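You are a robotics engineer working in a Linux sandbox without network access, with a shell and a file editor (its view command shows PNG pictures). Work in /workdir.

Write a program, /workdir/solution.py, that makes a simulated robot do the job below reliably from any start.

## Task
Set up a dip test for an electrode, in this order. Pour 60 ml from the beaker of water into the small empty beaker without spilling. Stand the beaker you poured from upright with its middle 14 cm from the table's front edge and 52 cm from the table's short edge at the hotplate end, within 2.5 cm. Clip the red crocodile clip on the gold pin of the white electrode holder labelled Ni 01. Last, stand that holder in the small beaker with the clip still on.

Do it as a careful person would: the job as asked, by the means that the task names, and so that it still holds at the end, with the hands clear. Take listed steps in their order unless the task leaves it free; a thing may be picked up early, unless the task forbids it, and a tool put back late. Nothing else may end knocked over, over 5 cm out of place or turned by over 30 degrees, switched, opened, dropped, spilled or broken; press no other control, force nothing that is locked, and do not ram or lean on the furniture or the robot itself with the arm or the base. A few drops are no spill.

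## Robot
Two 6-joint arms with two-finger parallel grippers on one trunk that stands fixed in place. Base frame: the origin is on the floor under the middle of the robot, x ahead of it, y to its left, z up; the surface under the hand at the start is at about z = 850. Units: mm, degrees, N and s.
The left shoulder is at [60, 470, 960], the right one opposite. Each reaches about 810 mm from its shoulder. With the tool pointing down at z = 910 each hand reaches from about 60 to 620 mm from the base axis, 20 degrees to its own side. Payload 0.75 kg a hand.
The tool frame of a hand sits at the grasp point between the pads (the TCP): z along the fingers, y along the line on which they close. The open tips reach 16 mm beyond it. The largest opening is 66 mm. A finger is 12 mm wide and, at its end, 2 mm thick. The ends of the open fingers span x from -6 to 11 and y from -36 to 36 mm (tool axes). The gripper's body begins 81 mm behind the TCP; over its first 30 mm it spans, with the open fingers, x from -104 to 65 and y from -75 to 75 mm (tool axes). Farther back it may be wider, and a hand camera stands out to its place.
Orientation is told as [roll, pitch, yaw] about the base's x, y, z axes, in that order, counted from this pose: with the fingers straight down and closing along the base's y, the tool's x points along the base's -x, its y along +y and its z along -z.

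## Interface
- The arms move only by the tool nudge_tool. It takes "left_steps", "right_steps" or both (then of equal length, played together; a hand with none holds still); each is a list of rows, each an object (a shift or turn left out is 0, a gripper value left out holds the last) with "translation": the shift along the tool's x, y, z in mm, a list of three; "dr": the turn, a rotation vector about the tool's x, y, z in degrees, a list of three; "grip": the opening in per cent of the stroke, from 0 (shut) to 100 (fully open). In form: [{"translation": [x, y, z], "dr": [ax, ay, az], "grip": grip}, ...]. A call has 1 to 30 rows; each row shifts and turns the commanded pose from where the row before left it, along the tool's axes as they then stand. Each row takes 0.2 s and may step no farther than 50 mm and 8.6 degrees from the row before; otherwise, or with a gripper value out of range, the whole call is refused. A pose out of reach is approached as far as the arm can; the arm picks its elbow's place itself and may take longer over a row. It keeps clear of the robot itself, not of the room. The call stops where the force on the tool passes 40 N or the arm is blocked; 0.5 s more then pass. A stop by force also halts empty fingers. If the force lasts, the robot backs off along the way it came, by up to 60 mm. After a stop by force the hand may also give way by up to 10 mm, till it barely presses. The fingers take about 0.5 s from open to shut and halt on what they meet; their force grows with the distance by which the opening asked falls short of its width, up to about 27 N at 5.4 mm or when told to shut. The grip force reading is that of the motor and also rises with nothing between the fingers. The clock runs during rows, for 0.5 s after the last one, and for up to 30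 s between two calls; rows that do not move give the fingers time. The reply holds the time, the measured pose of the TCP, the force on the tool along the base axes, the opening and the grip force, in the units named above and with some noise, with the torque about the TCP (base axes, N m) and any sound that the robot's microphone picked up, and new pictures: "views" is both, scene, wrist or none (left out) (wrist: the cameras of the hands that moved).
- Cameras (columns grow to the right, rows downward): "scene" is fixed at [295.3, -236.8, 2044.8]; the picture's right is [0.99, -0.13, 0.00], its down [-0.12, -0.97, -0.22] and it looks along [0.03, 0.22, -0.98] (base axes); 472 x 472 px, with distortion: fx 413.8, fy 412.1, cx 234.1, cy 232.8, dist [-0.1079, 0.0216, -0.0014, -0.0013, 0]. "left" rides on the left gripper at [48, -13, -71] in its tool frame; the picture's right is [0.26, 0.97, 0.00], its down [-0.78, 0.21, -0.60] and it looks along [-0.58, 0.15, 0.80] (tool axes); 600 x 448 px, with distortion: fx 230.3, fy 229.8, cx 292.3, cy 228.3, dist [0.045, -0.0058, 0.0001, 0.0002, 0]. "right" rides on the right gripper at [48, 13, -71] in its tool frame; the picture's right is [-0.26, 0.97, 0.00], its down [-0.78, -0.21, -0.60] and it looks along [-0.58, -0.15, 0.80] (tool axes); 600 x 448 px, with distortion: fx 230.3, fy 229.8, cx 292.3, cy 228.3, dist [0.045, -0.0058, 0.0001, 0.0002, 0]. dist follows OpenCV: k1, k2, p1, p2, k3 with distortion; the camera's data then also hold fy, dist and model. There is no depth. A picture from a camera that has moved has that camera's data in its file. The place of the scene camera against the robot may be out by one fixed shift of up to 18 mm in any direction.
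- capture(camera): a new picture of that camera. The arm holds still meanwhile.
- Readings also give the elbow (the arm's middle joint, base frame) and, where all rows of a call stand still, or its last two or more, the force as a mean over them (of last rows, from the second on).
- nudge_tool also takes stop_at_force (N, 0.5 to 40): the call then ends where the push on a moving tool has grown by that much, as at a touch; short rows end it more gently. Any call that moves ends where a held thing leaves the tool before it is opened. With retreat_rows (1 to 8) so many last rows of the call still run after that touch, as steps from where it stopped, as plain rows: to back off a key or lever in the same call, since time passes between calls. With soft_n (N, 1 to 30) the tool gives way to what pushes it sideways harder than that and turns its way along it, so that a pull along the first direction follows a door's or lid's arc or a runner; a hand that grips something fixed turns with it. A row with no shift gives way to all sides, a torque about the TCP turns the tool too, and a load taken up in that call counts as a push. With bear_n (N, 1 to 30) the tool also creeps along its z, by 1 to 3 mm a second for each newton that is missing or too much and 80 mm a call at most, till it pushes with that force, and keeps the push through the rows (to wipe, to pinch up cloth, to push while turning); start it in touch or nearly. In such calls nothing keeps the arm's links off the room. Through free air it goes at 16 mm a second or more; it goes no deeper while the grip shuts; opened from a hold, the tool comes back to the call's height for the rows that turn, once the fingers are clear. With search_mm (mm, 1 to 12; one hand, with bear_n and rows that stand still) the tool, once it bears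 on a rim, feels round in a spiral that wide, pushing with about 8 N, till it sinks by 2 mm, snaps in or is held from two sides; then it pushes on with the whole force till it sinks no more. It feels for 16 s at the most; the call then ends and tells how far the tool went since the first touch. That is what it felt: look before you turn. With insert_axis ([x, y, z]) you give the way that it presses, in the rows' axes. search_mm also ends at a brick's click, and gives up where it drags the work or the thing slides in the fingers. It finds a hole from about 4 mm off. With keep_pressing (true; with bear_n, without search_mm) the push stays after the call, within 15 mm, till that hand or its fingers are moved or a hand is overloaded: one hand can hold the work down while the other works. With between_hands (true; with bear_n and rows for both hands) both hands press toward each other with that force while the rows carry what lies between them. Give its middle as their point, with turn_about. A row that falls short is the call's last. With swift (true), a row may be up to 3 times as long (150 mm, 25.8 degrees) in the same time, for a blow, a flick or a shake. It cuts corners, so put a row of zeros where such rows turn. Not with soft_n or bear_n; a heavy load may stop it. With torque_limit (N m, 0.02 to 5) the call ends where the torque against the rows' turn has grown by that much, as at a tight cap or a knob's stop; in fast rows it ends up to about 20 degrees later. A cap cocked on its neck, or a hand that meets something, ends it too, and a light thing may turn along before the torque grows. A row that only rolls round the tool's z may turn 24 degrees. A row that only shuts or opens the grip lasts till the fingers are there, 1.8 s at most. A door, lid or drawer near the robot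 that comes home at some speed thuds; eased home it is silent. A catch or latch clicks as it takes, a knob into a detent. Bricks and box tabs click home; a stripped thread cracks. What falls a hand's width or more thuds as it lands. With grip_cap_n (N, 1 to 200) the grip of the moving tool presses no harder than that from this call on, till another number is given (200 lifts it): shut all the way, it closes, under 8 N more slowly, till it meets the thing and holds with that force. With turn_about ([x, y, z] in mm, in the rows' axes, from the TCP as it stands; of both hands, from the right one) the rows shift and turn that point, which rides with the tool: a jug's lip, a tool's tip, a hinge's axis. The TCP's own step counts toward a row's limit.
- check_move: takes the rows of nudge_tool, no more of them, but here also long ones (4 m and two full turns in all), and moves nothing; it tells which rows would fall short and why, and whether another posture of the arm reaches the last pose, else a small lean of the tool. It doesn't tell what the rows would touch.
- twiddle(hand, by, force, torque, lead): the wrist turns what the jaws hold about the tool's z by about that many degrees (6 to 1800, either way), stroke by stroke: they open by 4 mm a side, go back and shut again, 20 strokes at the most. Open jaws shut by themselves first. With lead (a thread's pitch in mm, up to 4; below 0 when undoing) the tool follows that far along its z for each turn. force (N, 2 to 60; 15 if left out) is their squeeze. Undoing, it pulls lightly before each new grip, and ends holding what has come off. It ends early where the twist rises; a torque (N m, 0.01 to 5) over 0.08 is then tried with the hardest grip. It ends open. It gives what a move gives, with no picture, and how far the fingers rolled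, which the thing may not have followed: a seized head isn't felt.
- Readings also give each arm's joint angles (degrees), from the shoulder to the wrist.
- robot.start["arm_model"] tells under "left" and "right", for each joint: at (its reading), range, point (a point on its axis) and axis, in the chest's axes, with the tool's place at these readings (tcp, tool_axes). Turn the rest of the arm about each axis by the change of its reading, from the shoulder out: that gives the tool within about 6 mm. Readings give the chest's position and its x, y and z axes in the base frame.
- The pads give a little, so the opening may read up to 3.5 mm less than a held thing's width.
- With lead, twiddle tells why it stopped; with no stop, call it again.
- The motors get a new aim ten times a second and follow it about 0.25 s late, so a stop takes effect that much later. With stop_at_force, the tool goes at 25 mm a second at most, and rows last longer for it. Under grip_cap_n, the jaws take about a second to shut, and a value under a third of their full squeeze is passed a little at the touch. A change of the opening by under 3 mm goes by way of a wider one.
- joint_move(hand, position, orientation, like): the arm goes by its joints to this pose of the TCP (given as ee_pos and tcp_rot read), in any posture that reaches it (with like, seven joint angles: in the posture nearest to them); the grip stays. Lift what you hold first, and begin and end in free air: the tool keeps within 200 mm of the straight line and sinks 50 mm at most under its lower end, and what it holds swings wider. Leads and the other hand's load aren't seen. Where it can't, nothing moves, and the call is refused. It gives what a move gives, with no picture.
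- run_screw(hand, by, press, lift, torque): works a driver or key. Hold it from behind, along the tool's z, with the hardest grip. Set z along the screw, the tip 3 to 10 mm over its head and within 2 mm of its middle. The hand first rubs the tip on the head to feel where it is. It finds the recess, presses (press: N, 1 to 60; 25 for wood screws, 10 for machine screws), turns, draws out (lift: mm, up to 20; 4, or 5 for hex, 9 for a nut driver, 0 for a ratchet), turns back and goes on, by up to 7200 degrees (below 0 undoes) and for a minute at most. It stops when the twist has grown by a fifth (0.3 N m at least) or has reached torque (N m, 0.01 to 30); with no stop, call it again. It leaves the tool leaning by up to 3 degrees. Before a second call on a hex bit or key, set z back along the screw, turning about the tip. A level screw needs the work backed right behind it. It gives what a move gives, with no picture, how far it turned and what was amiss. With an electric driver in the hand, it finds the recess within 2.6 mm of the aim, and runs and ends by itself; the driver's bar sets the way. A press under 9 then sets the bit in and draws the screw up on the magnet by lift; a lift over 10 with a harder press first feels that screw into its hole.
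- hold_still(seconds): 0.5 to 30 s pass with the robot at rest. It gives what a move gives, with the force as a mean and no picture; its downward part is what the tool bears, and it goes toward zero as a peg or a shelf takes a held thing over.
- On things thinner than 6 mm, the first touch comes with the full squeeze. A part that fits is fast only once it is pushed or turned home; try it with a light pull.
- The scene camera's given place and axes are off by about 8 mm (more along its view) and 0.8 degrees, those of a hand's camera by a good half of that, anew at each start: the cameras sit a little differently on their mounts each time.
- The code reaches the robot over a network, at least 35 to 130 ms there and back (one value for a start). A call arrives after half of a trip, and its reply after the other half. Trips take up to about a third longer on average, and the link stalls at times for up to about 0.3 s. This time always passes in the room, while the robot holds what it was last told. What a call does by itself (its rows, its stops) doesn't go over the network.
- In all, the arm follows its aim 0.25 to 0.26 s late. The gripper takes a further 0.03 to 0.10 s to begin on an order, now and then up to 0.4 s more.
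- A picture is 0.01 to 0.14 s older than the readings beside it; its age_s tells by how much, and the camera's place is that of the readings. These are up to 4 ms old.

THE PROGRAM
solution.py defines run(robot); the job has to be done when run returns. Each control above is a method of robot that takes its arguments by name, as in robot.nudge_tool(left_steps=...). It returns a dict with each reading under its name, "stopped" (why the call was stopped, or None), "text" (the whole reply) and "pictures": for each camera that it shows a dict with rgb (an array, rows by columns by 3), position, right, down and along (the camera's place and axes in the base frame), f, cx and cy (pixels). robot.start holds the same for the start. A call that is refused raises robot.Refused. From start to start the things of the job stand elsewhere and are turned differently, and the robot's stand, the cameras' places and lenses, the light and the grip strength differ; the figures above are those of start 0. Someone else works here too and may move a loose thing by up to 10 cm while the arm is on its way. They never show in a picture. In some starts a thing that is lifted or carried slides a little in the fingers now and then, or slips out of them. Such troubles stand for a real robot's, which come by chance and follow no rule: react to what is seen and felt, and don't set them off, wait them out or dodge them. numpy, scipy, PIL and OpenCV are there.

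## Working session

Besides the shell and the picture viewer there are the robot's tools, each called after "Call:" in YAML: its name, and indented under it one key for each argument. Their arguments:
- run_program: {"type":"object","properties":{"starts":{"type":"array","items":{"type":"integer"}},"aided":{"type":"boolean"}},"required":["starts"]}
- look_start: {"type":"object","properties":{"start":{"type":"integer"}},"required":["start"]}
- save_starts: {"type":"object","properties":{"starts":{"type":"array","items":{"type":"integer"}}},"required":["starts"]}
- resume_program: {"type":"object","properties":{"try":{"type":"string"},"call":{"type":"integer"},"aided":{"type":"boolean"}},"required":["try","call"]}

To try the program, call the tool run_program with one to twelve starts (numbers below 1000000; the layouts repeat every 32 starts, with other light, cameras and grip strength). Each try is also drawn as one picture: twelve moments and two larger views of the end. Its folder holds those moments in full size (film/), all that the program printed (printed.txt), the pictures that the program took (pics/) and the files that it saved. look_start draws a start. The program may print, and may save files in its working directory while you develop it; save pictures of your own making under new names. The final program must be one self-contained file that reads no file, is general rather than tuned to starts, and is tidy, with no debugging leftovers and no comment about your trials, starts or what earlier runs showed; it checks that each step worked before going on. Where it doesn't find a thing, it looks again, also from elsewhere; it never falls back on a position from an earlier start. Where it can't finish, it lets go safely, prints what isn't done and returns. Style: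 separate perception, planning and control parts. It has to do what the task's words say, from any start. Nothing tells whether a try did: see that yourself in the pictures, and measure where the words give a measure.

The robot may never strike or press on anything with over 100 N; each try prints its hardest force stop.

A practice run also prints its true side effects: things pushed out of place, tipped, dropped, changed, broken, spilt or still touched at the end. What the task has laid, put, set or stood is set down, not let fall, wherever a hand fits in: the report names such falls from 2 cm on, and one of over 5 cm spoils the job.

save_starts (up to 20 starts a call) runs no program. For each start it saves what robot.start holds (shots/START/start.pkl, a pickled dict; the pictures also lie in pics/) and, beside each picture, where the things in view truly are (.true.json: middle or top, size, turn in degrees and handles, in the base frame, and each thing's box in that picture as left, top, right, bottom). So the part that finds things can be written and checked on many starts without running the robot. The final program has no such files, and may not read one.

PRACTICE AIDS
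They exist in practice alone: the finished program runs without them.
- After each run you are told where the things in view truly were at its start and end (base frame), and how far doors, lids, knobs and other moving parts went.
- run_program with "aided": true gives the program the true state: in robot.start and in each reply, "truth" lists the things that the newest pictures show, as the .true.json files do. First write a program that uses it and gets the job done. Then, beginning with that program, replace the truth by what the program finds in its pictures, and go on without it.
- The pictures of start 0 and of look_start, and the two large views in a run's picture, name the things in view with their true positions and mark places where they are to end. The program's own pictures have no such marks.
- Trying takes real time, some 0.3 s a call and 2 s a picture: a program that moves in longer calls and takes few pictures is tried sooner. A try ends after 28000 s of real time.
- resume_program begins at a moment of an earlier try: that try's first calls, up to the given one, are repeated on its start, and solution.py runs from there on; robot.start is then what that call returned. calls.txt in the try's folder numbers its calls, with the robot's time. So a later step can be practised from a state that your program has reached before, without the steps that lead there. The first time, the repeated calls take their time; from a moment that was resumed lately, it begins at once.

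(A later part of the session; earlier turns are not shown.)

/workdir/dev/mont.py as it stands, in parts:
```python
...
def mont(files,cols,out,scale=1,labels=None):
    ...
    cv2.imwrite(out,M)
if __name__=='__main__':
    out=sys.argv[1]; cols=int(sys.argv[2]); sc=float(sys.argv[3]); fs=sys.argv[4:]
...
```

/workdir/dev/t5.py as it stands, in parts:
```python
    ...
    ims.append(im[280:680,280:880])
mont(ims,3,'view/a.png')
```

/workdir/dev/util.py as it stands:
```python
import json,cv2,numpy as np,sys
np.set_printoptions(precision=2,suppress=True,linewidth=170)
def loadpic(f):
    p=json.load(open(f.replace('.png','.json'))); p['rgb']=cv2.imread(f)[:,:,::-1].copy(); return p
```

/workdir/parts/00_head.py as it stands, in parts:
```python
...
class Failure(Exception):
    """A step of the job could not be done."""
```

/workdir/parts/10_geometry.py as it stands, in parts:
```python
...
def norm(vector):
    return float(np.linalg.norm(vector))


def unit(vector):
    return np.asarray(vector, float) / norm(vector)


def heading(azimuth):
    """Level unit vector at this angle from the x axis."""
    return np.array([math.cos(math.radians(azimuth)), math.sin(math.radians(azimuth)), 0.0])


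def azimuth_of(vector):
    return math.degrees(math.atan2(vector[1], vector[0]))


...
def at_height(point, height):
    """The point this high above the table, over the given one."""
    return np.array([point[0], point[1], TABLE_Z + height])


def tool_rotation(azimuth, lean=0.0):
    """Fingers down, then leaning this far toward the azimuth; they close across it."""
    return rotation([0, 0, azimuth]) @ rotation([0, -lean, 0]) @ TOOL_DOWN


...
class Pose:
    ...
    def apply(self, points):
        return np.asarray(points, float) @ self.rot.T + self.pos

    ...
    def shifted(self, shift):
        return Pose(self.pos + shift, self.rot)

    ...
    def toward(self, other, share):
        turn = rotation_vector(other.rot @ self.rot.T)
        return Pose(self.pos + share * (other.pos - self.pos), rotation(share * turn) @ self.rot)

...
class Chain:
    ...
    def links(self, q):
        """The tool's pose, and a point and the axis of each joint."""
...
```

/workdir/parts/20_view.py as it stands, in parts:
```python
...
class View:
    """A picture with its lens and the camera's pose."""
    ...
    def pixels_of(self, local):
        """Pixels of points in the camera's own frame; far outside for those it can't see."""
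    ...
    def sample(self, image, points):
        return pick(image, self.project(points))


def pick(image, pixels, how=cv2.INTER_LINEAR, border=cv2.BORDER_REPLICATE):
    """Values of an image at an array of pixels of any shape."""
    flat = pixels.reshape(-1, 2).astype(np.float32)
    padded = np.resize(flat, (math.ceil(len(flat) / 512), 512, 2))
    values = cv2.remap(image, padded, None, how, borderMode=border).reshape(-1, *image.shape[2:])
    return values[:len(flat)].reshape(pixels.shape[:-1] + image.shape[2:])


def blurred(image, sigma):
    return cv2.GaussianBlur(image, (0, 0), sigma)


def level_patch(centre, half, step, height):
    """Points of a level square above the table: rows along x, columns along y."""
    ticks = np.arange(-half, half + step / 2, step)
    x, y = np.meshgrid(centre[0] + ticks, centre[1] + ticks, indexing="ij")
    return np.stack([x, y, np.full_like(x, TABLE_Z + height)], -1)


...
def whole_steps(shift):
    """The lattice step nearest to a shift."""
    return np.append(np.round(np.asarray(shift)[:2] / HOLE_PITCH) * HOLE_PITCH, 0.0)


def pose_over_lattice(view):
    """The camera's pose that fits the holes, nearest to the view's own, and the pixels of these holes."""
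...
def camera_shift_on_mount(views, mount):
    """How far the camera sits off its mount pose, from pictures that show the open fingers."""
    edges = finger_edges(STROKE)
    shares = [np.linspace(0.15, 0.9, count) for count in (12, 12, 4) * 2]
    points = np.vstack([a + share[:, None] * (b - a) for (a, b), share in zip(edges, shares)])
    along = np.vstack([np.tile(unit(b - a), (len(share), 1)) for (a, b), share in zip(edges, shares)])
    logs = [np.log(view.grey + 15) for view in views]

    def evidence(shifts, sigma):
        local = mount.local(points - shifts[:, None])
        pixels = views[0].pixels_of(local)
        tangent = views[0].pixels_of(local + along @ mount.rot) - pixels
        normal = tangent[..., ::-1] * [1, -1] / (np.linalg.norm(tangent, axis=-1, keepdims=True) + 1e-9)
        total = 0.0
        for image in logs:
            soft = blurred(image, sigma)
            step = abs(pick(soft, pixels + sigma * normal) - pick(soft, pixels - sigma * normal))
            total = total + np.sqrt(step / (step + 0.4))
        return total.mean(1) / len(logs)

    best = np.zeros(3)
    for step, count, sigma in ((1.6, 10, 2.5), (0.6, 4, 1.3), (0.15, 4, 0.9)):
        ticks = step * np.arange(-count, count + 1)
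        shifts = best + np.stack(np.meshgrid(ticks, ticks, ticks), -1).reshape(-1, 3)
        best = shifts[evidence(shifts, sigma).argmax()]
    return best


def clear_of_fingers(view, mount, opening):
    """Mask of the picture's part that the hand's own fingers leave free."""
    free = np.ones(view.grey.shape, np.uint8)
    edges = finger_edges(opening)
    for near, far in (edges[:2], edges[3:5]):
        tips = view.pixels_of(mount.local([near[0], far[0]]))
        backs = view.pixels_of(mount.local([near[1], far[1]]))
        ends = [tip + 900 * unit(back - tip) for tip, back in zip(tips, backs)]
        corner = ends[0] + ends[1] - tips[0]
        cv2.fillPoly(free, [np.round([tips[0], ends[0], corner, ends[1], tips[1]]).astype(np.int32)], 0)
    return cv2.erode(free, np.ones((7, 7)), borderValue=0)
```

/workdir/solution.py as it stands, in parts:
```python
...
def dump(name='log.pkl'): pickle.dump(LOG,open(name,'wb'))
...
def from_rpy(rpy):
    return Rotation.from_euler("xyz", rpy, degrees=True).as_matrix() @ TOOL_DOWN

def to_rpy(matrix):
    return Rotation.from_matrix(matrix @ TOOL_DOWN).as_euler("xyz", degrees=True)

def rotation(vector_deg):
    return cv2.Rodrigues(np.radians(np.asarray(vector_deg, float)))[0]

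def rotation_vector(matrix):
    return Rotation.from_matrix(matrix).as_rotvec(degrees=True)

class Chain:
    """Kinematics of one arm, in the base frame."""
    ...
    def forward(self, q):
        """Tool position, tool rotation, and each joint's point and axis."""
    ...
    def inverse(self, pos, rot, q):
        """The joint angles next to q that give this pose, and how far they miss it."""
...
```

```bash
cd /workdir; python3 - <<'E'
s=open('parts/20_view.py').read()
a=s.index("    def evidence(shifts, sigma):"); b=s.index("def clear_of_fingers")
s=s[:a]+'''    soft = {sigma: [blurred(image, sigma) for image in logs] for sigma in (2.5, 1.3, 0.9)}

    def search(centre, step, count, sigma):
        ticks = step * np.arange(-count, count + 1)
        shifts = centre + np.stack(np.meshgrid(ticks, ticks, ticks), -1).reshape(-1, 3)
        local = mount.local(points - shifts[:, None])
        pixels = views[0].pixels_of(local)
        tangent = views[0].pixels_of(local + along @ mount.rot) - pixels
        normal = sigma * tangent[..., ::-1] * [1, -1] / (np.linalg.norm(tangent, axis=-1, keepdims=True) + 1e-9)
        steps = [abs(pick(image, pixels + normal) - pick(image, pixels - normal)) for image in soft[sigma]]
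        score = np.mean([np.sqrt(step / (step + 0.4)).mean(1) for step in steps], 0)
        order = np.argsort(-score)
        return shifts[order], score[order]

    starts = []
    for shift in search(np.zeros(3), 1.4, 11, 2.5)[0][:300]:
        if len(starts) < 8 and all(norm(shift - other) > 3 for other in starts):
            starts.append(shift)
    fits = [search(search(start, 0.5, 4, 1.3)[0][0], 0.15, 4, 0.9) for start in starts]
    return max(fits, key=lambda fit: fit[1][0])[0][0]


'''+s[b:]
s=s.replace("for view in views]\n\n    soft","for view in views]\n    soft")
open('parts/20_view.py','w').write(s)
E
python3 dev/t6.py | head -6
cat > parts/60_arm.py <<'E'

# ================================================================== control

class Calibration:
    """How a hand truly lies for given readings: joint offsets, camera mount and table shift."""

    SPREAD = np.array([0.7, 0.5, 0.6, 2.2, 1.4, 2.6, 5, 5, 5, 0.2, 0.2, 0.2, 60, 60, 4])

    def __init__(self, chain, mount):
        self.chain, self.nominal_mount = chain, mount
        self.values, self.expected, self.spread = np.zeros(15), np.zeros(15), self.SPREAD.copy()
        self.sightings = []
        self.leftover = np.zeros(6)

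    def mount(self, values=None):
        values = self.values if values is None else values
        return Pose(self.nominal_mount.pos + values[6:9], rotation(values[9:12]) @ self.nominal_mount.rot)

    def modelled(self, q, values):
        return self.chain.forward(q + values[:6]).shifted(values[12:])

    def tool(self, q):
        """The tool's true pose at these readings."""
        pose = self.modelled(q, self.values)
        return Pose(pose.pos + self.leftover[:3], rotation(self.leftover[3:]) @ pose.rot)

    def joints(self, pose, near):
        """The readings at which the tool truly has this pose, and how far they miss it."""
        plain = Pose(pose.pos - self.leftover[:3] - self.values[12:], rotation(-self.leftover[3:]) @ pose.rot)
        q, miss = self.chain.inverse(plain, near + self.values[:6])
        return q - self.values[:6], miss

    def misfit(self, q, camera, values):
        seen, modelled = camera @ self.mount(values).inverse(), self.modelled(q, values)
        return np.concatenate([seen.pos - modelled.pos, rotation_vector(seen.rot @ modelled.rot.T)])

    def set_mount_shift(self, shift):
        self.values[6:9] = self.expected[6:9] = shift
        self.spread[6:9] = 0.1
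        self.refit()

    def add(self, q, camera, lasting=True):
        """Take in a true camera pose; with a load in the hand it only corrects the present posture."""
        if lasting:
            self.sightings = self.sightings[:8] + self.sightings[8:][-7:] + [(q, camera)]
            self.refit()
        self.leftover = self.misfit(q, camera, self.values)

    def shift_table(self, shift):
        self.values[12:] += shift
        self.expected[12:] += shift
        self.sightings = [(q, camera.shifted(shift)) for q, camera in self.sightings]

    def refit(self):
        def residuals(values):
            misfits = np.array([self.misfit(q, camera, values) for q, camera in self.sightings])
            misfits[:, :3] -= [whole_steps(misfit) for misfit in misfits]
            return np.concatenate([(misfits / [0.7, 0.7, 0.9, 0.15, 0.15, 0.15]).ravel(),
                                   (values - self.expected) / self.spread])
        if self.sightings:
            self.values = least_squares(residuals, self.values, x_scale=self.spread, max_nfev=4).x


class Arm:
    """One arm: moves its tool along true poses, making up for the joints' play and sag."""

    ROW_TIME = 0.2
    PLAY = np.array([[-0.25, 0.25], [0.2, 2.3], [-0.1, 0.8], [-0.35, 0.35], [-0.35, 0.4], [-0.3, 0.3]])

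    def __init__(self, robot, side):
        self.robot, self.side = robot, side
        self.chain = Chain(robot.start, side)
        self.take(robot.start)
        self.first_view = View(robot.start["pictures"][side])
        self.calibration = Calibration(self.chain, self.reading.inverse() @ self.first_view.pose)
        self.play = self.PLAY.copy()
        self.command, self.aim = None, self.q.copy()
        self.loaded = False
        self.fingers_known = False

    # ---- readings

    def take(self, reply):
        self.reply = reply
        self.reading = Pose(np.array(reply[self.side + "_ee_pos"]), from_rpy(reply[self.side + "_tcp_rot"]))
        self.q = self.joints_behind(self.reading)
        self.opening = reply[self.side + "_grip_width"]
        self.force = np.array(reply[self.side + "_wrist_force"])

    def joints_behind(self, reading):
        """The joint readings, refined by the finer reading of the tool's pose."""
        told = np.array(self.reply[self.side + "_joint angles"])[self.chain.used]
        tool, points, axes = self.chain.links(told)
        jac = np.vstack([np.radians(np.cross(axes, tool.pos - points)).T, 2 * axes.T, np.eye(6)])
        miss = np.concatenate([reading.pos - tool.pos, 2 * rotation_vector(reading.rot @ tool.rot.T), np.zeros(6)])
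        return told + np.linalg.lstsq(jac, miss, rcond=None)[0]

    @property
    def pose(self):
        return self.calibration.tool(self.q)

    def look(self):
        """A picture of the hand's camera, placed truly in the table frame."""
        return self.place(View(self.robot.capture(camera=self.side)["pictures"][self.side]))

    def place(self, view):
        mount = self.calibration.mount()
        view.pose = self.pose @ mount
        if self.fingers_known:
            view.free = clear_of_fingers(view, mount, self.opening)
        camera, view.holes = pose_over_lattice(view)
        view.anchored = camera is not None
        if view.anchored:
            view.pose = camera
            self.calibration.add(self.q, camera, lasting=not self.loaded)
        view.tool = view.pose @ self.calibration.mount().inverse()
        return view

    # ---- motion

    def jump(self, pose, near=None):
        """Go by the joints, through free air, to the posture next to near."""
        q, _ = self.calibration.joints(pose, self.q if near is None else near)
        aim = q - np.where(q > self.q, self.play[:, 0], self.play[:, 1])
        command = self.chain.forward(aim)
        like = np.zeros(7)
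        like[self.chain.used] = aim
        self.take(self.robot.joint_move(hand=self.side, position=command.pos.tolist(),
                                        orientation=to_rpy(command.rot).tolist(), like=like.tolist()))
        self.command, self.aim = command, self.chain.inverse(command, self.q)[0]

    def aims_for(self, poses):
        """Joint aims that drag the joints through these poses, and which way each joint last went."""
        q, held, aim, pushed = self.q, self.q.copy(), self.aim, np.zeros(6)
        aims = []
        for pose in poses:
            q, miss = self.calibration.joints(pose, q)
            if miss > 3:
                raise Failure(f"the {self.side} arm can't reach {pose.pos.round()}")
            way = np.sign(q - held) * (abs(q - held) > [0.03, 0.04, 0.05, 0.12, 0.12, 0.2])
            aim = np.where(way > 0, q - self.play[:, 0], np.where(way < 0, q - self.play[:, 1], aim))
            held, pushed = np.where(way != 0, q, held), np.where(way != 0, way, pushed)
            aims.append(aim)
        return aims, pushed

    def learn_play(self, before, pushed):
        """Move the ends of each joint's dead band toward the lag that it now shows."""
        lag = self.q - self.aim
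        for joint, (low, high) in enumerate(self.play):
            if lag[joint] < low - 0.3 or lag[joint] > high + 0.3:
                self.play[joint] += 0.6 * (lag[joint] - np.clip(lag[joint], low, high))
            if pushed[joint]:
                end = 0 if pushed[joint] > 0 else 1
                self.play[joint, end] += 0.5 * (lag[joint] - self.play[joint, end])
        self.play.sort(axis=1)

    def send(self, commands, grip=None, **options):
        """Play these commanded poses, one a row."""
        rows = []
        for command in commands:
            distance, angle = self.command.gap(command)
            count = max(1, math.ceil(distance / 45), math.ceil(angle / 8))
            start = self.command
            for index in range(count):
                step = start.toward(command, (index + 1) / count)
                change = self.command.inverse() @ step
                rows.append({"translation": change.pos.tolist(), "dr": rotation_vector(change.rot).tolist()})
                self.command = step
        if grip is not None:
            rows[0]["grip"] = float(np.clip(100 * grip / STROKE, 0, 100))
        for first in range(0, len(rows), 30):
            self.take(self.robot.nudge_tool(**{self.side + "_steps": rows[first:first + 30]}, **options))
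            if self.reply["stopped"]:
                return False
        return True

    def follow(self, poses, **options):
        """Take the tool through these true poses, one a row."""
        before = self.q
        aims, pushed = self.aims_for(poses)
        done = self.send([self.chain.forward(aim) for aim in aims], **options)
        self.aim = aims[-1]
        if not done:
            raise Failure(f"the {self.side} arm was stopped: {self.reply['stopped']}")
        self.learn_play(before, pushed)

    def move(self, *poses, speed=150.0, turn_speed=35.0, **options):
        """Go in straight lines through these poses, starting and ending gently."""
        stops = [self.pose, *poses]
        times = np.cumsum([0] + [max(d / speed, a / turn_speed, 1e-3) for d, a in map(Pose.gap, stops, stops[1:])])
        count = math.ceil(1.3 * times[-1] / self.ROW_TIME)
        shares = np.arange(1, count + 1) / count
        places = np.interp((shares - 0.5 * np.sin(2 * np.pi * shares) / (2 * np.pi)) * times[-1], times, np.arange(len(stops)))
        legs = np.minimum(places.astype(int), len(stops) - 2)
        self.follow([stops[leg].toward(stops[leg + 1], place - leg) for leg, place in zip(legs, places)], **options)

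    def settle(self, pose, within=1.0, angle=1.0, tries=6):
        """Correct the tool's pose until it is this near; tells whether it is."""
        for _ in range(tries):
            distance, turn = self.pose.gap(pose)
            if distance < within and turn < angle:
                return True
            self.follow([pose])
        distance, turn = self.pose.gap(pose)
        return distance < within and turn < angle

    def grip(self, opening, **options):
        self.send([self.command], grip=opening, **options)

E
cat > dev/e4.py <<'E'
np.set_printoptions(precision=2,suppress=True,linewidth=170)
def run(robot):
    rng=np.random.default_rng(0)
    for h,sg in (('left',1),('right',-1)):
        a=Arm(robot,h); V=[a.place(a.first_view)]
        for p,az,ln in (([380,150*sg,1060],0,0),([450,150*sg,1030],-40*sg,35),([400,250*sg,1030],40*sg,10)):
            a.jump(Pose(np.array(p,float),tool_rotation(az,ln))); pred=a.pose@a.calibration.mount(); v=a.look(); V.append(v); print('pred err',v.pose.pos-pred.pos,v.anchored,len(v.holes))
        a.calibration.set_mount_shift(camera_shift_on_mount(V,a.calibration.nominal_mount)); a.fingers_known=True
        print(a.calibration.values)
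        for k in range(10):
            p=np.array([rng.uniform(350,540),sg*rng.uniform(50,250),rng.uniform(990,1020)])
            T=Pose(p,tool_rotation(-sg*rng.uniform(-30,60),rng.uniform(0,20)))
            a.move(T); o=[]
            for i in range(6):
                o.append('%.1f/%.1f'%a.pose.gap(T)); a.follow([T])
            pred=a.pose; v=a.look()
            print(h,' '.join(o),'pred err',v.tool.pos-pred.pos,rotation_vector(v.tool.rot@pred.rot.T),len(v.holes))
        print(a.play.T)
        for k in range(12):
            T=T.shifted(unit(rng.normal(size=3))*2); o=[]
            for i in range(4):
                q=a.q; qt=a.calibration.joints(T,q)[0]; a.follow([T]); o.append('%.1f/%.1f'%a.pose.gap(T))
                if h=='left' and k<4: print('    want',qt-q,'got',a.q-q)
            print('small',' '.join(o))
        a.move(Pose(np.array([300,350.*sg,1100]),tool_rotation(0)))
E
cat parts/{00,10,20,60}*.py dev/e4.py > solution.py
```

```text
0 left [[-0.1, 0.3, -0.2], [-0.2, 0.4, 0.2], [-0.2, 0.3, 0.1], [-0.2, 0.3, 0.1], [-0.1, 0.3, -0.2], [-0.1, 0.3, -0.0], [-0.2, 0.3, -0.2]] 1.4428565502166748
0 right [[-0.3, 0.4, 0.5], [-6.9, -0.5, 19.6], [-2.8, -2.4, 5.4], [-0.3, 0.4, 0.5], [-0.1, 0.4, 0.1], [-0.3, 0.4, 0.5], [-0.1, 0.4, 0.1]] 1.2372822761535645
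3 left [[-0.0, -0.4, 0.6], [-0.1, -0.2, 0.8], [0.1, -0.4, 0.5], [-0.1, -0.4, 0.8], [-0.1, -0.4, 0.8], [0.0, -0.3, 0.6], [0.1, -0.4, 0.3]] 1.317627191543579
3 right [[-0.3, -0.2, -0.2], [-0.2, -0.2, -0.4], [-0.2, -0.0, -0.1], [-0.3, -0.2, -0.2], [-0.4, -0.2, 0.4], [-0.2, -0.0, -0.5], [-0.3, -0.2, -0.2]] 1.3537323474884033
[-1.37  0.12  0.95 -0.12 -0.17  0.38] [3.8  2.32 4.73 3.35 2.82 4.33] [ 8.3   4.7  11.4   7.25  7.9  10.2 ]
[ 9.  5.  3.  5.  5.  6. 11.  5.  7.  7.  7.  5.  7.  2.  9.  8.  5.  5.  5.  5.  4.  8. 12.  7. 11.  9.  4.  4.  3.  6.  4.  2.  5. 10. 10.  6.  6.  4.  2.  3.  7.  9.
```

Call:
run_program:
  starts: [0]
  aided: true

```text
start 0: the program crashed; ended at 20 s after 22 calls; force stops 0; side effects: none; picture: runs/007_start0/film.png
truly, at the start (base frame, mm): rinse beaker middle [454.0, 157.0, 892.0], turned -161.0 degrees; small beaker middle [422.0, 42.0, 886.0], turned 31.0 degrees; optical table front edge top [325.0, 80.0, 850.0], turned -90.0 degrees; red crocodile clip middle [471.0, -171.0, 855.0], turned 0.0 degrees; electrode holder middle [391.0, -90.0, 856.0], turned -90.0 degrees
truly, at the end (base frame, mm): rinse beaker middle [454.0, 157.0, 892.0], turned -161.0 degrees; small beaker middle [422.0, 42.0, 886.0], turned 31.0 degrees; optical table front edge top [325.0, 80.0, 850.0], turned -90.0 degrees; red crocodile clip middle [471.0, -171.0, 855.0], turned 0.0 degrees; electrode holder middle [391.0, -90.0, 856.0], turned -90.0 degrees; paper strip middle [648.0, -18.0, 850.0], its own corners [[619.0, 254.0, 850.0], [618.0, -291.0, 850.0], [676.0, -291.0, 850.0], [677.0, 254.0, 850.0]], 100% lying open; stirring speed knob middle [711.0, 407.0, 922.0], turned to 0.0 degrees (shut 0.0, open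 280.0); electrode holder middle [839.0, 159.0, 870.0], turned -90.0 degrees; electrode holder middle [839.0, 142.0, 870.0], turned 90.0 degrees; electrode holder middle [839.0, 177.0, 870.0], turned -90.0 degrees; paper strip middle [771.0, -30.0, 850.0], its own corners [[745.0, 242.0, 850.0], [744.0, -303.0, 850.0], [798.0, -303.0, 850.0], [799.0, 242.0, 850.0]], 100% lying open; electrode holder middle [839.0, 123.0, 870.0], turned -90.0 degrees; electrode holder middle [839.0, 196.0, 870.0], turned 90.0 degrees; electrode holder middle [839.0, 107.0, 870.0], turned 90.0 degrees; electrode holder middle [839.0, 214.0, 870.0], turned 90.0 degrees; electrode holder middle [839.0, 89.0, 870.0], turned 90.0 degrees
truly, parts that move: stirring speed knob turns from 0 (shut) to 280 (open) degrees: 0 at the start, 0 to 0 on the way, 0 at the end; heat knob turns from 0 (shut) to 280 (open) degrees: 0 at the start, 0 to 0 on the way, 0 at the end
pred err [-0.39 -0.06 -0.74] True 261
pred err [ 1.49  3.13 -4.32] True 131
pred err [-1.89 -1.14  1.38] True 216
[ -0.25  -0.27  -0.22   1.02  -0.06   3.05   6.88   0.56  -6.64   0.    -0.01  -0.03  13.18 -11.4   -1.79]
left 1.8/0.3 2.6/0.4 2.2/0.1 3.1/0.7 0.6/0.2 0.7/0.2 pred err [-0.29  0.41 -0.56] [-0.17  0.01 -0.1 ] 145
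left 2.2/0.4 2.5/0.5 1.3/0.3 1.2/0.5 1.2/0.2 1.3/0.3 pred err [-0.15 -0.55 -0.85] [ 0.13 -0.17  0.04] 145
Traceback (most recent call last):
  File "solution.py", line 581, in run
    a.move(T); o=[]
    ~~~~~~^^^
  File "solution.py", line 554, in move
    self.follow([stops[leg].toward(stops[leg + 1], place - leg) for leg, place in zip(legs, places)], **options)
    ~~~~~~~~~~~^^^^^^^^^^^^^^^^^^^^^^^^^^^^^^^^^^^^^^^^^^^^^^^^^^^^^^^^^^^^^^^^^^^^^^^^^^^^^^^^^^^^^^^^^^^^^^^^^
  File "solution.py", line 539, in follow
    aims, pushed = self.aims_for(poses)
                   ~~~~~~~~~~~~~^^^^^^^
  File "solution.py", line 498, in aims_for
    raise Failure(f"the {self.side} arm can't reach {pose.pos.round()}")
<run_path>.Failure: the left arm can't reach [ 510.   83. 1015.]
```

```bash
cd /workdir; sed -i 's/p=np.array(\[rng.uniform(350,540),sg\*rng.uniform(50,250),rng.uniform(990,1020)\])/p=np.array([rng.uniform(350,480),sg*rng.uniform(110,250),rng.uniform(975,1000)])/' dev/e4.py; cat parts/{00,10,20,60}*.py dev/e4.py > solution.py
```

```text
(no output)
```

Call:
run_program:
  starts: [0]
  aided: true

```text
start 0: the program ran to its end; ended at 231 s after 270 calls; force stops 0; side effects: none; picture: runs/008_start0/film.png
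truly, at the start (base frame, mm): rinse beaker middle [454.0, 157.0, 892.0], turned -161.0 degrees; small beaker middle [422.0, 42.0, 886.0], turned 31.0 degrees; optical table front edge top [325.0, 80.0, 850.0], turned -90.0 degrees; red crocodile clip middle [471.0, -171.0, 855.0], turned 0.0 degrees; electrode holder middle [391.0, -90.0, 856.0], turned -90.0 degrees
truly, at the end (base frame, mm): rinse beaker middle [454.0, 157.0, 892.0], turned -161.0 degrees; small beaker middle [493.0, 26.0, 886.0], turned 31.0 degrees; optical table front edge top [325.0, 80.0, 850.0], turned -90.0 degrees; red crocodile clip middle [471.0, -171.0, 855.0], turned 0.0 degrees; electrode holder middle [391.0, -90.0, 856.0], turned -90.0 degrees; red lead middle [545.0, -362.0, 852.0]; notebook middle [330.0, -645.0, 856.0], turned -94.0 degrees; medium stir bar middle [534.0, -585.0, 858.0], turned -96.0 degrees; long stir bar middle [550.0, -585.0, 858.0], turned -88.0 degrees; glass dish middle [550.0, -585.0, 856.0], turned -90.0 degrees; short stir bar middle [566.0, -585.0, 858.0], turned -80.0 degrees
truly, parts that move: stirring speed knob turns from 0 (shut) to 280 (open) degrees: 0 at the start, 0 to 0 on the way, 0 at the end; heat knob turns from 0 (shut) to 280 (open) degrees: 0 at the start, 0 to 0 on the way, 0 at the end; potentiostat power button slides from 0 (shut) to 2 (open) mm: -0 at the start, -0 to -0 on the way, -0 at the end; potentiostat run button slides from 0 (shut) to 2 (open) mm: -0 at the start, -0 to -0 on the way, -0 at the end
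 -0.2   0.59  0.14 -0.63 -0.06] got [ 0.2  -0.44  0.95  0.29 -0.66 -0.29]
    want [-0.11  0.24 -0.35 -0.15  0.02  0.22] got [-0.06  0.07  0.   -0.28 -0.2   0.3 ]
    want [-0.05  0.17 -0.36  0.13  0.22 -0.08] got [-0.07  0.4  -0.8   0.02  0.63  0.  ]
    want [ 0.02 -0.23  0.44  0.11 -0.4  -0.08] got [-0.05 -0.17  0.25  0.23 -0.43 -0.05]
small 1.9/0.4 0.6/0.1 0.7/0.3 0.9/0.2
small 1.6/0.3 0.8/0.3 0.6/0.3 0.9/0.3
small 0.8/0.3 1.3/0.5 0.4/0.4 1.0/0.4
small 2.2/0.5 2.0/0.4 0.5/0.1 0.8/0.2
small 1.7/0.4 1.2/0.2 0.6/0.2 0.7/0.3
small 1.1/0.4 2.1/0.4 0.9/0.2 0.7/0.1
small 0.5/0.3 1.7/0.4 1.9/0.2 0.9/0.4
small 1.1/0.1 1.3/0.1 0.5/0.1 1.7/0.4
small 0.9/0.2 1.8/0.2 1.6/0.2 1.2/0.3
pred err [0.57 0.71 0.29] True 252
pred err [-1.65 -3.76 -1.87] True 121
pred err [1.36 1.29 0.12] True 201
[  0.6    0.22  -0.01  -1.83   0.71   0.07   3.6    2.66  -3.55  -0.01  -0.04  -0.03  15.53 -10.95   0.4 ]
right 2.3/0.2 0.7/0.5 1.1/0.2 0.9/0.3 1.0/0.3 2.2/0.6 pred err [-0.16  0.16  0.12] [-0.13  0.01  0.01] 191
right 0.7/0.4 0.8/0.2 1.0/0.2 0.5/0.3 1.8/0.3 0.5/0.3 pred err [-0.11 -0.94 -0.28] [ 0.16 -0.17  0.12] 144
right 1.0/0.2 1.7/0.5 0.8/0.2 1.0/0.3 1.0/0.2 0.7/0.3 pred err [ 0.01  0.28 -0.09] [-0.02  0.03 -0.03] 143
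right 1.9/0.3 0.6/0.4 1.7/0.2 1.0/0.4 1.1/0.3 1.0/0.3 pred err [0.1  0.08 0.46] [ 0.02  0.11 -0.08] 131
right 3.4/0.6 1.1/0.2 1.4/0.4 3.7/0.5 1.5/0.3 0.9/0.3 pred err [ 0.35 -0.29 -0.54] [-0.06 -0.02  0.01] 179
right 2.3/0.4 0.4/0.3 1.3/0.4 2.3/0.5 0.5/0.3 0.5/0.3 pred err [-0.46  0.64  0.39] [-0.11  0.01 -0.04] 183
right 1.6/0.1 2.2/0.2 1.8/0.2 2.6/0.1 1.0/0.1 1.1/0.2 pred err [ 0.09 -0.44  0.41] [ 0.16 -0.01 -0.  ] 134
right 1.4/0.3 1.0/0.4 1.0/0.4 2.4/0.5 2.9/0.7 2.4/0.4 pred err [-0.21  0.39  0.02] [-0.11  0.02  0.02] 149
right 5.5/0.7 3.2/0.5 1.7/0.3 1.5/0.2 0.5/0.2 0.3/0.2 pred err [ 0.32 -0.67 -0.23] [ 0.07 -0.02 -0.06] 176
right 1.2/0.2 1.5/0.4 2.4/0.4 1.0/0.0 1.1/0.2 1.2/0.2 pred err [-0.29  0.58  0.29] [-0.04  0.03  0.03] 149
[[-0.17 -0.02 -0.11 -0.1   0.   -0.25]
 [ 0.15  2.3   0.97  0.33  0.3   0.31]]
small 1.6/0.3 1.6/0.2 1.0/0.4 1.5/0.2
small 2.1/0.2 1.9/0.2 1.7/0.2 2.5/0.2
small 1.3/0.1 0.9/0.2 0.9/0.2 1.1/0.2
small 1.7/0.2 0.9/0.1 1.5/0.2 1.0/0.2
small 1.5/0.2 0.8/0.2 1.9/0.3 0.9/0.4
small 1.2/0.2 1.0/0.2 1.1/0.2 0.5/0.2
small 0.9/0.1 0.9/0.1 0.9/0.2 0.6/0.1
small 1.3/0.4 0.7/0.2 1.6/0.1 0.8/0.3
small 2.5/0.1 1.7/0.1 0.5/0.2 0.6/0.2
small 1.5/0.1 0.8/0.2 0.4/0.3 2.3/0.4
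small 0.3/0.4 0.6/0.3 0.5/0.3 0.9/0.2
small 1.5/0.3 1.3/0.2 2.6/0.1 0.7/0.1
```

```bash
cd /workdir; head -48 runs/008_start0/printed.txt
```

```text
pred err [-0.52  0.01 -0.55] True 264
pred err [ 1.82  2.81 -4.45] True 135
pred err [-1.78 -1.2   1.35] True 222
[ -0.2   -0.28  -0.16   1.06  -0.16   3.09   6.88   0.56  -6.64  -0.06   0.02  -0.04  13.41 -11.01  -1.56]
left 1.8/0.1 2.4/0.6 0.5/0.1 0.9/0.3 1.0/0.3 0.6/0.3 pred err [-0.3   0.22 -0.34] [-0.04 -0.07 -0.05] 145
left 1.3/0.3 0.9/0.6 1.5/0.4 0.5/0.2 1.4/0.4 1.1/0.4 pred err [-0.13 -0.34 -0.61] [ 0.08 -0.06 -0.02] 151
left 1.9/0.2 1.1/0.1 3.9/0.6 2.2/0.1 1.6/0.3 1.2/0.3 pred err [0.37 0.86 0.65] [-0.11  0.08  0.06] 150
left 2.5/0.6 3.7/0.8 2.7/0.5 3.9/0.5 1.3/0.2 0.7/0.2 pred err [-0.1  -0.97  0.06] [ 0.03 -0.05 -0.09] 195
left 2.1/0.1 2.3/0.2 2.5/0.2 0.5/0.1 0.4/0.1 0.5/0.1 pred err [ 0.04 -0.43  0.14] [-0.1  -0.1   0.09] 194
left 1.8/0.4 1.8/0.4 0.2/0.1 0.8/0.3 1.3/0.1 1.4/0.1 pred err [-0.39  0.39 -1.23] [ 0.15 -0.01 -0.06] 184
left 2.2/0.2 1.1/0.3 3.9/0.6 1.9/0.2 1.6/0.2 2.2/0.4 pred err [ 0.03 -0.21 -0.13] [-0.09  0.03  0.09] 134
left 3.9/0.4 1.2/0.4 1.9/0.3 1.8/0.2 2.0/0.4 2.5/0.4 pred err [0.08 0.29 0.46] [-0.05  0.08 -0.06] 186
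left 3.7/0.3 1.3/0.2 0.9/0.4 0.7/0.3 0.6/0.3 2.4/0.3 pred err [-0.04  0.09  0.53] [0.03 0.02 0.02] 159
left 1.7/0.3 0.4/0.3 1.8/0.2 1.6/0.5 1.5/0.4 2.5/0.5 pred err [-0.09  0.07  0.03] [-0.01 -0.06 -0.02] 147
[[-0.25  0.24  0.   -0.13 -0.21 -0.2 ]
 [ 0.31  2.58  0.61  0.33  0.38  0.31]]
    want [ 0.03  0.23 -0.5  -0.15  0.21 -0.08] got [ 0.14  0.25 -0.16 -0.09  0.12  0.06]
    want [-0.11 -0.02 -0.33 -0.06  0.09 -0.14] got [-0.31  0.1  -0.34 -0.04  0.14  0.02]
    want [ 0.2  -0.11  0.   -0.02 -0.04 -0.15] got [ 0.01 -0.1  -0.21 -0.16  0.17  0.06]
    want [ 0.19 -0.01  0.22  0.14 -0.21 -0.21] got [ 0.22 -0.15  0.18  0.28 -0.48 -0.39]
small 2.5/0.2 2.1/0.4 2.5/0.5 1.9/0.5
    want [ 0.03  0.58 -0.81 -0.14  0.67  0.13] got [ 0.04  0.76 -1.06 -0.11  0.78 -0.13]
    want [-0.01 -0.17  0.25 -0.03 -0.11  0.26] got [ 0.02  0.09 -0.08 -0.03  0.29  0.02]
    want [-0.04 -0.26  0.33 -0.   -0.4   0.24] got [-0.23 -0.38  0.35 -0.01 -0.4   0.27]
    want [ 0.19  0.11 -0.02  0.   -0.   -0.03] got [ 0.26  0.3   0.13 -0.2  -0.25  0.3 ]
small 0.7/0.3 0.7/0.4 2.0/0.2 2.3/0.2
    want [-0.2  -0.25  0.27  0.2  -0.13 -0.36] got [-0.11 -0.2   0.36  0.28 -0.32 -0.51]
    want [-0.08 -0.05 -0.09 -0.07  0.19  0.15] got [-0.05 -0.24  0.02  0.06  0.09 -0.19]
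    want [-0.03  0.19 -0.11 -0.14  0.1   0.34] got [-0.02 -0.01 -0.   -0.21  0.05  0.76]
    want [-0.02  0.2  -0.11  0.07  0.05 -0.42] got [ 0.02  0.36 -0.32 -0.09  0.39 -0.14]
small 1.5/0.3 1.3/0.4 1.3/0.4 0.5/0.4
    want [ 0.09 -0.2   0.59  0.14 -0.63 -0.06] got [ 0.2  -0.44  0.95  0.29 -0.66 -0.29]
    want [-0.11  0.24 -0.35 -0.15  0.02  0.22] got [-0.06  0.07  0.   -0.28 -0.2   0.3 ]
    want [-0.05  0.17 -0.36  0.13  0.22 -0.08] got [-0.07  0.4  -0.8   0.02  0.63  0.  ]
    want [ 0.02 -0.23  0.44  0.11 -0.4  -0.08] got [-0.05 -0.17  0.25  0.23 -0.43 -0.05]
small 1.9/0.4 0.6/0.1 0.7/0.3 0.9/0.2
small 1.6/0.3 0.8/0.3 0.6/0.3 0.9/0.3
small 0.8/0.3 1.3/0.5 0.4/0.4 1.0/0.4
small 2.2/0.5 2.0/0.4 0.5/0.1 0.8/0.2
small 1.7/0.4 1.2/0.2 0.6/0.2 0.7/0.3
small 1.1/0.4 2.1/0.4 0.9/0.2 0.7/0.1
small 0.5/0.3 1.7/0.4 1.9/0.2 0.9/0.4
small 1.1/0.1 1.3/0.1 0.5/0.1 1.7/0.4
small 0.9/0.2 1.8/0.2 1.6/0.2 1.2/0.3
pred err [0.57 0.71 0.29] True 252
pred err [-1.65 -3.76 -1.87] True 121
pred err [1.36 1.29 0.12] True 201
[  0.6    0.22  -0.01  -1.83   0.71   0.07   3.6    2.66  -3.55  -0.01  -0.04  -0.03  15.53 -10.95   0.4 ]
```

```bash
cd /workdir; cat >> dev/util.py <<'E'
import glob,pickle,time
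def load_parts(g,pat='[0-5]'):
    for f in sorted(glob.glob(f'/workdir/parts/{pat}*.py')): exec(compile(open(f).read(),f,'exec'),g)
E
cat > dev/t7.py <<'E'
import sys; sys.path.insert(0,'dev')
from util import *; from mont import mont
load_parts(globals())
def av(f,shift):
    v=View(loadpic(f)); v.pose=v.pose.shifted(np.array(shift)); c,h=pose_over_lattice(v); v.pose=c; return v
def top(v,c,half,step,h,tick=5):
    P=level_patch(c,half,step,h); im=v.sample(v.rgb[:,:,::-1].copy(),P).copy()
    for t in np.arange(-half,half+1,tick):
        i=int(round((t+half)/step))
        cv2.line(im,(i,0),(i,6),(0,255,255),1); cv2.line(im,(0,i),(6,i),(0,255,255),1)
        if t%(2*tick)==0:
            cv2.putText(im,'%d'%(c[1]+t),(i-14,18),0,.38,(0,255,255),1); cv2.putText(im,'%d'%(c[0]+t),(8,i+4),0,.38,(0,255,255),1)
    return im
P='runs/004_start0/pics/'
if __name__=='__main__':
  S=[12,-8,0]
  ims=[top(av(P+'010_right.png',S),[485,-180],30,.1,5.5),top(av(P+'014_right.png',[12,-12,0]),[485,-180],30,.1,5.5),top(av(P+'020_right.png',S),[370,-100],30,.1,7.5),
     top(av(P+'022_right.png',S),[400,-100],75,.25,6),top(av(P+'026_left.png',[7,-13,0]),[465,145],45,.15,84),top(av(P+'028_left.png',[7,-13,0]),[435,30],45,.15,71)]
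  mont(ims,3,'view/a.png')
E
python3 dev/t7.py
```

```text
(no output)
```

View /workdir/view/a.png

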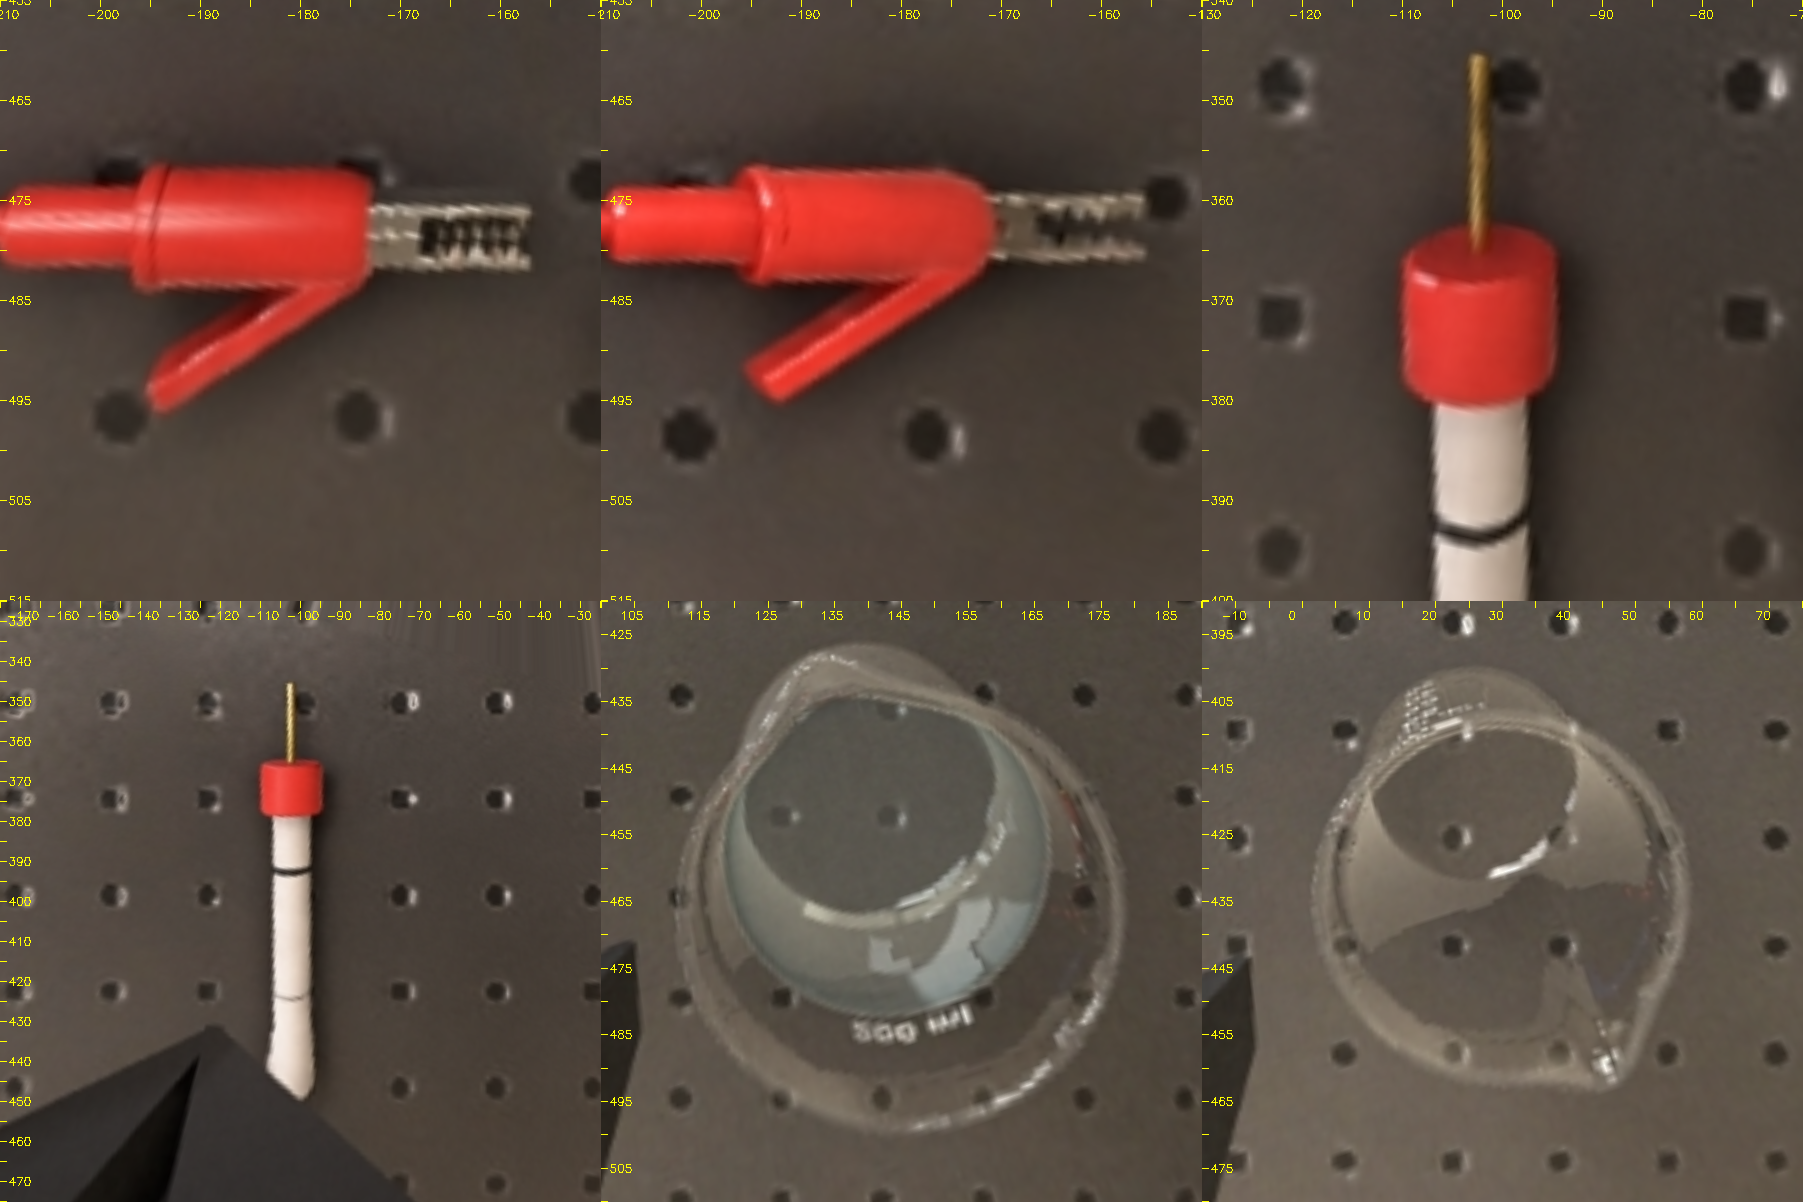

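```bash
cd /workdir; cat > dev/dev_common.py <<'E'
import pickle
np.set_printoptions(precision=1,suppress=True,linewidth=170)
SH=np.array([12.5,-12.5,0])
class Spy:
    """dev: remembers the newest truth"""
    def __init__(s,robot): s.r=robot; s.start=robot.start; s.Refused=robot.Refused; s.truth={}; s.note(robot.start); s.n=0
    def note(s,d):
        for t in d.get('truth') or []:
            if t['name']=='electrode holder' and t['centre'][0]>700: continue
            s.truth[t['name']]=t
    def __getattr__(s,k):
        def f(**kw):
            d=getattr(s.r,k)(**kw); s.note(d); s.n+=1
            if d.get('stopped') or 'sound' in d.get('text',''): print('  !!',s.n,d.get('stopped'),[l for l in d['text'].split('\n') if 'sound' in l])
            return d
        return f
    def at(s,name): return np.array(s.truth[name]['centre'])+SH
VIEWS=[]
def keep(v,tag,**k):
    ok,b=cv2.imencode('.png',v.rgb)
    VIEWS.append(dict(tag=tag,png=b,pos=v.pose.pos,rot=v.pose.rot,focal=v.focal,centre=v.centre,dist=v.dist,free=np.packbits(v.free),tool=(v.tool.pos,v.tool.rot) if hasattr(v,'tool') else None,anchored=getattr(v,'anchored',None),**k)); return v
def dumpviews(): pickle.dump(VIEWS,open('views.pkl','wb'))
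def prep(robot,h):
    sg=1 if h=='left' else -1
    a=Arm(robot,h); V=[a.place(a.first_view)]
    for p,az,ln in (([380,200*sg,1060],0,0),([450,180*sg,1030],-40*sg,35),([400,250*sg,1030],40*sg,10)):
        a.jump(Pose(np.array(p,float),tool_rotation(az,ln))); V.append(keep(a.look(),'prep'+h))
    a.calibration.set_mount_shift(camera_shift_on_mount(V,a.calibration.nominal_mount)); a.fingers_known=True
    a.calibration.shift_table(whole_steps(SH-a.calibration.values[12:]))
    a.calibration.leftover[:]=0
    print(h,a.calibration.values); return a
def camera_pose(arm,cam,target,roll_az=None):
    """tool pose with the camera at cam, the target 60 px above the picture's middle"""
    m=arm.calibration.mount(); d=unit(target-cam)
    ray=m.rot@unit([0,-0.33,1]); az=azimuth_of(d)-azimuth_of((tool_rotation(0,60)@ray)); 
    best=min(((norm(tool_rotation(a,l)@ray-d),a,l) for a in az+np.arange(-15,16,1.) for l in np.arange(-20,100,1.)))
    R=tool_rotation(best[1],best[2]); return Pose(cam-R@m.pos,R)
E
cat > dev/e5.py <<'E'
def run(robot):
    try: go(Spy(robot))
    finally: dumpviews()
def go(rb):
    L=prep(rb,'left'); R=prep(rb,'right')
    R.move(Pose(np.array([330,-250,1050.]),tool_rotation(60,50)))
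    az=-15; lean=55
    Rg=tool_rotation(az,lean)
    c=rb.at('rinse beaker'); G=Pose(at_height(c,45),Rg)
    L.move(G.shifted(-heading(az)*70+UP*90)); keep(L.look(),'pre')
    L.move(G.shifted(-heading(az)*70)); keep(L.look(),'pre')
    c=rb.at('rinse beaker'); G=Pose(at_height(c,45),Rg); print('rinse',c,'small',rb.at('small beaker'))
    L.move(G.shifted(-heading(az)*45)); print(L.settle(G.shifted(-heading(az)*45))); keep(L.look(),'pre')
    L.move(G,speed=25); print(L.pose.gap(G),L.force); keep(L.look(),'at'); print(rb.truth['rinse beaker'])
    L.grip(0); L.grip(0); print('grip',L.opening,L.reply['left_grasp_force']); v=keep(L.look(),'gripped'); print(rb.truth['rinse beaker'])
    L.loaded=True
    B=L.pose.inverse()@Pose(at_height(rb.at('rinse beaker'),0),np.eye(3))
    L.move(L.pose.shifted(UP*70),speed=40); pred=L.pose; v=keep(L.look(),'lifted'); print(rb.truth['rinse beaker'],'flex',v.tool.pos-pred.pos,rotation_vector(v.tool.rot@pred.rot.T), L.play.T)
    s=rb.at('small beaker'); print('small',s)
    W=camera_pose(R,at_height(s+heading(-125)*130,95),at_height(s,35)); print('watch',W.pos,to_rpy(W.rot))
    R.move(W.shifted(UP*60),W); keep(R.look(),'watch',small=s)
    s=rb.at('small beaker'); print('small',s)
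    d=heading(az-90); axis=np.cross(UP,d)
    def pour(t):
        rot=rotation(axis*t); h=np.interp(t,[0,35,60],[60,35,18]); back=np.interp(t,[0,35,60],[35,10,10])
        lip=at_height(s-d*back,71+h)
        return Pose(lip-rot@(d*33+UP*84),rot)@B.inverse()
    L.move(pour(0),speed=50); L.settle(pour(0),2)
    prev=0
    for t in [20,30,35,39,43,47,51,55,58]:
        L.move(*[pour(x) for x in np.linspace(prev,t,4)[1:]],speed=30,turn_speed=6); prev=t
        v=keep(R.look(),f'pour{t}',small=s); b=dict(rb.truth['rinse beaker']); rb.hold_still(seconds=1.5)
        v=keep(L.look(),f'Lpour{t}',small=s); est=v.tool@B
        print(t,'est tilt %.1f'%math.degrees(math.acos(est.rot[2,2])),est.apply([0,0,42]),v.anchored,len(v.holes),'q',L.q,{k:x for k,x in rb.truth['rinse beaker'].items() if k not in('name','size')},rb.at('rinse beaker'))
    L.move(*[pour(x) for x in np.linspace(prev,0,7)[1:]],speed=50,turn_speed=20)
    keep(R.look(),'after',small=s); print(rb.truth['small beaker'])
    goal=np.array(rb.truth['optical table front edge']['top'])+[0,100,0]+SH
    P=Pose(goal,np.eye(3))@B.inverse()
    L.move(P.shifted(UP*80),P.shifted(UP*10),speed=50); keep(L.look(),'above goal'); L.move(P.shifted(-UP*1),speed=10); print(L.force,L.pose.gap(P))
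    L.grip(66); L.loaded=False; keep(L.look(),'released'); L.move(P.shifted(-heading(az)*60),speed=30); keep(L.look(),'back'); L.move(L.pose.shifted(UP*130+[0,100,0]))
    for azv,dist,h in ((-125,110,70),(-125,90,120),(-125,70,150),(-90,110,75),(-160,110,75)):
        W=camera_pose(R,at_height(s+heading(azv)*dist,h),at_height(s,35))
        try: R.move(W); keep(R.look(),f'after {azv} {dist} {h}',small=s)
        except Failure as e: print(e)
E
cat parts/{00,10,20,60}*.py dev/dev_common.py dev/e5.py > solution.py
```

```text
(no output)
```

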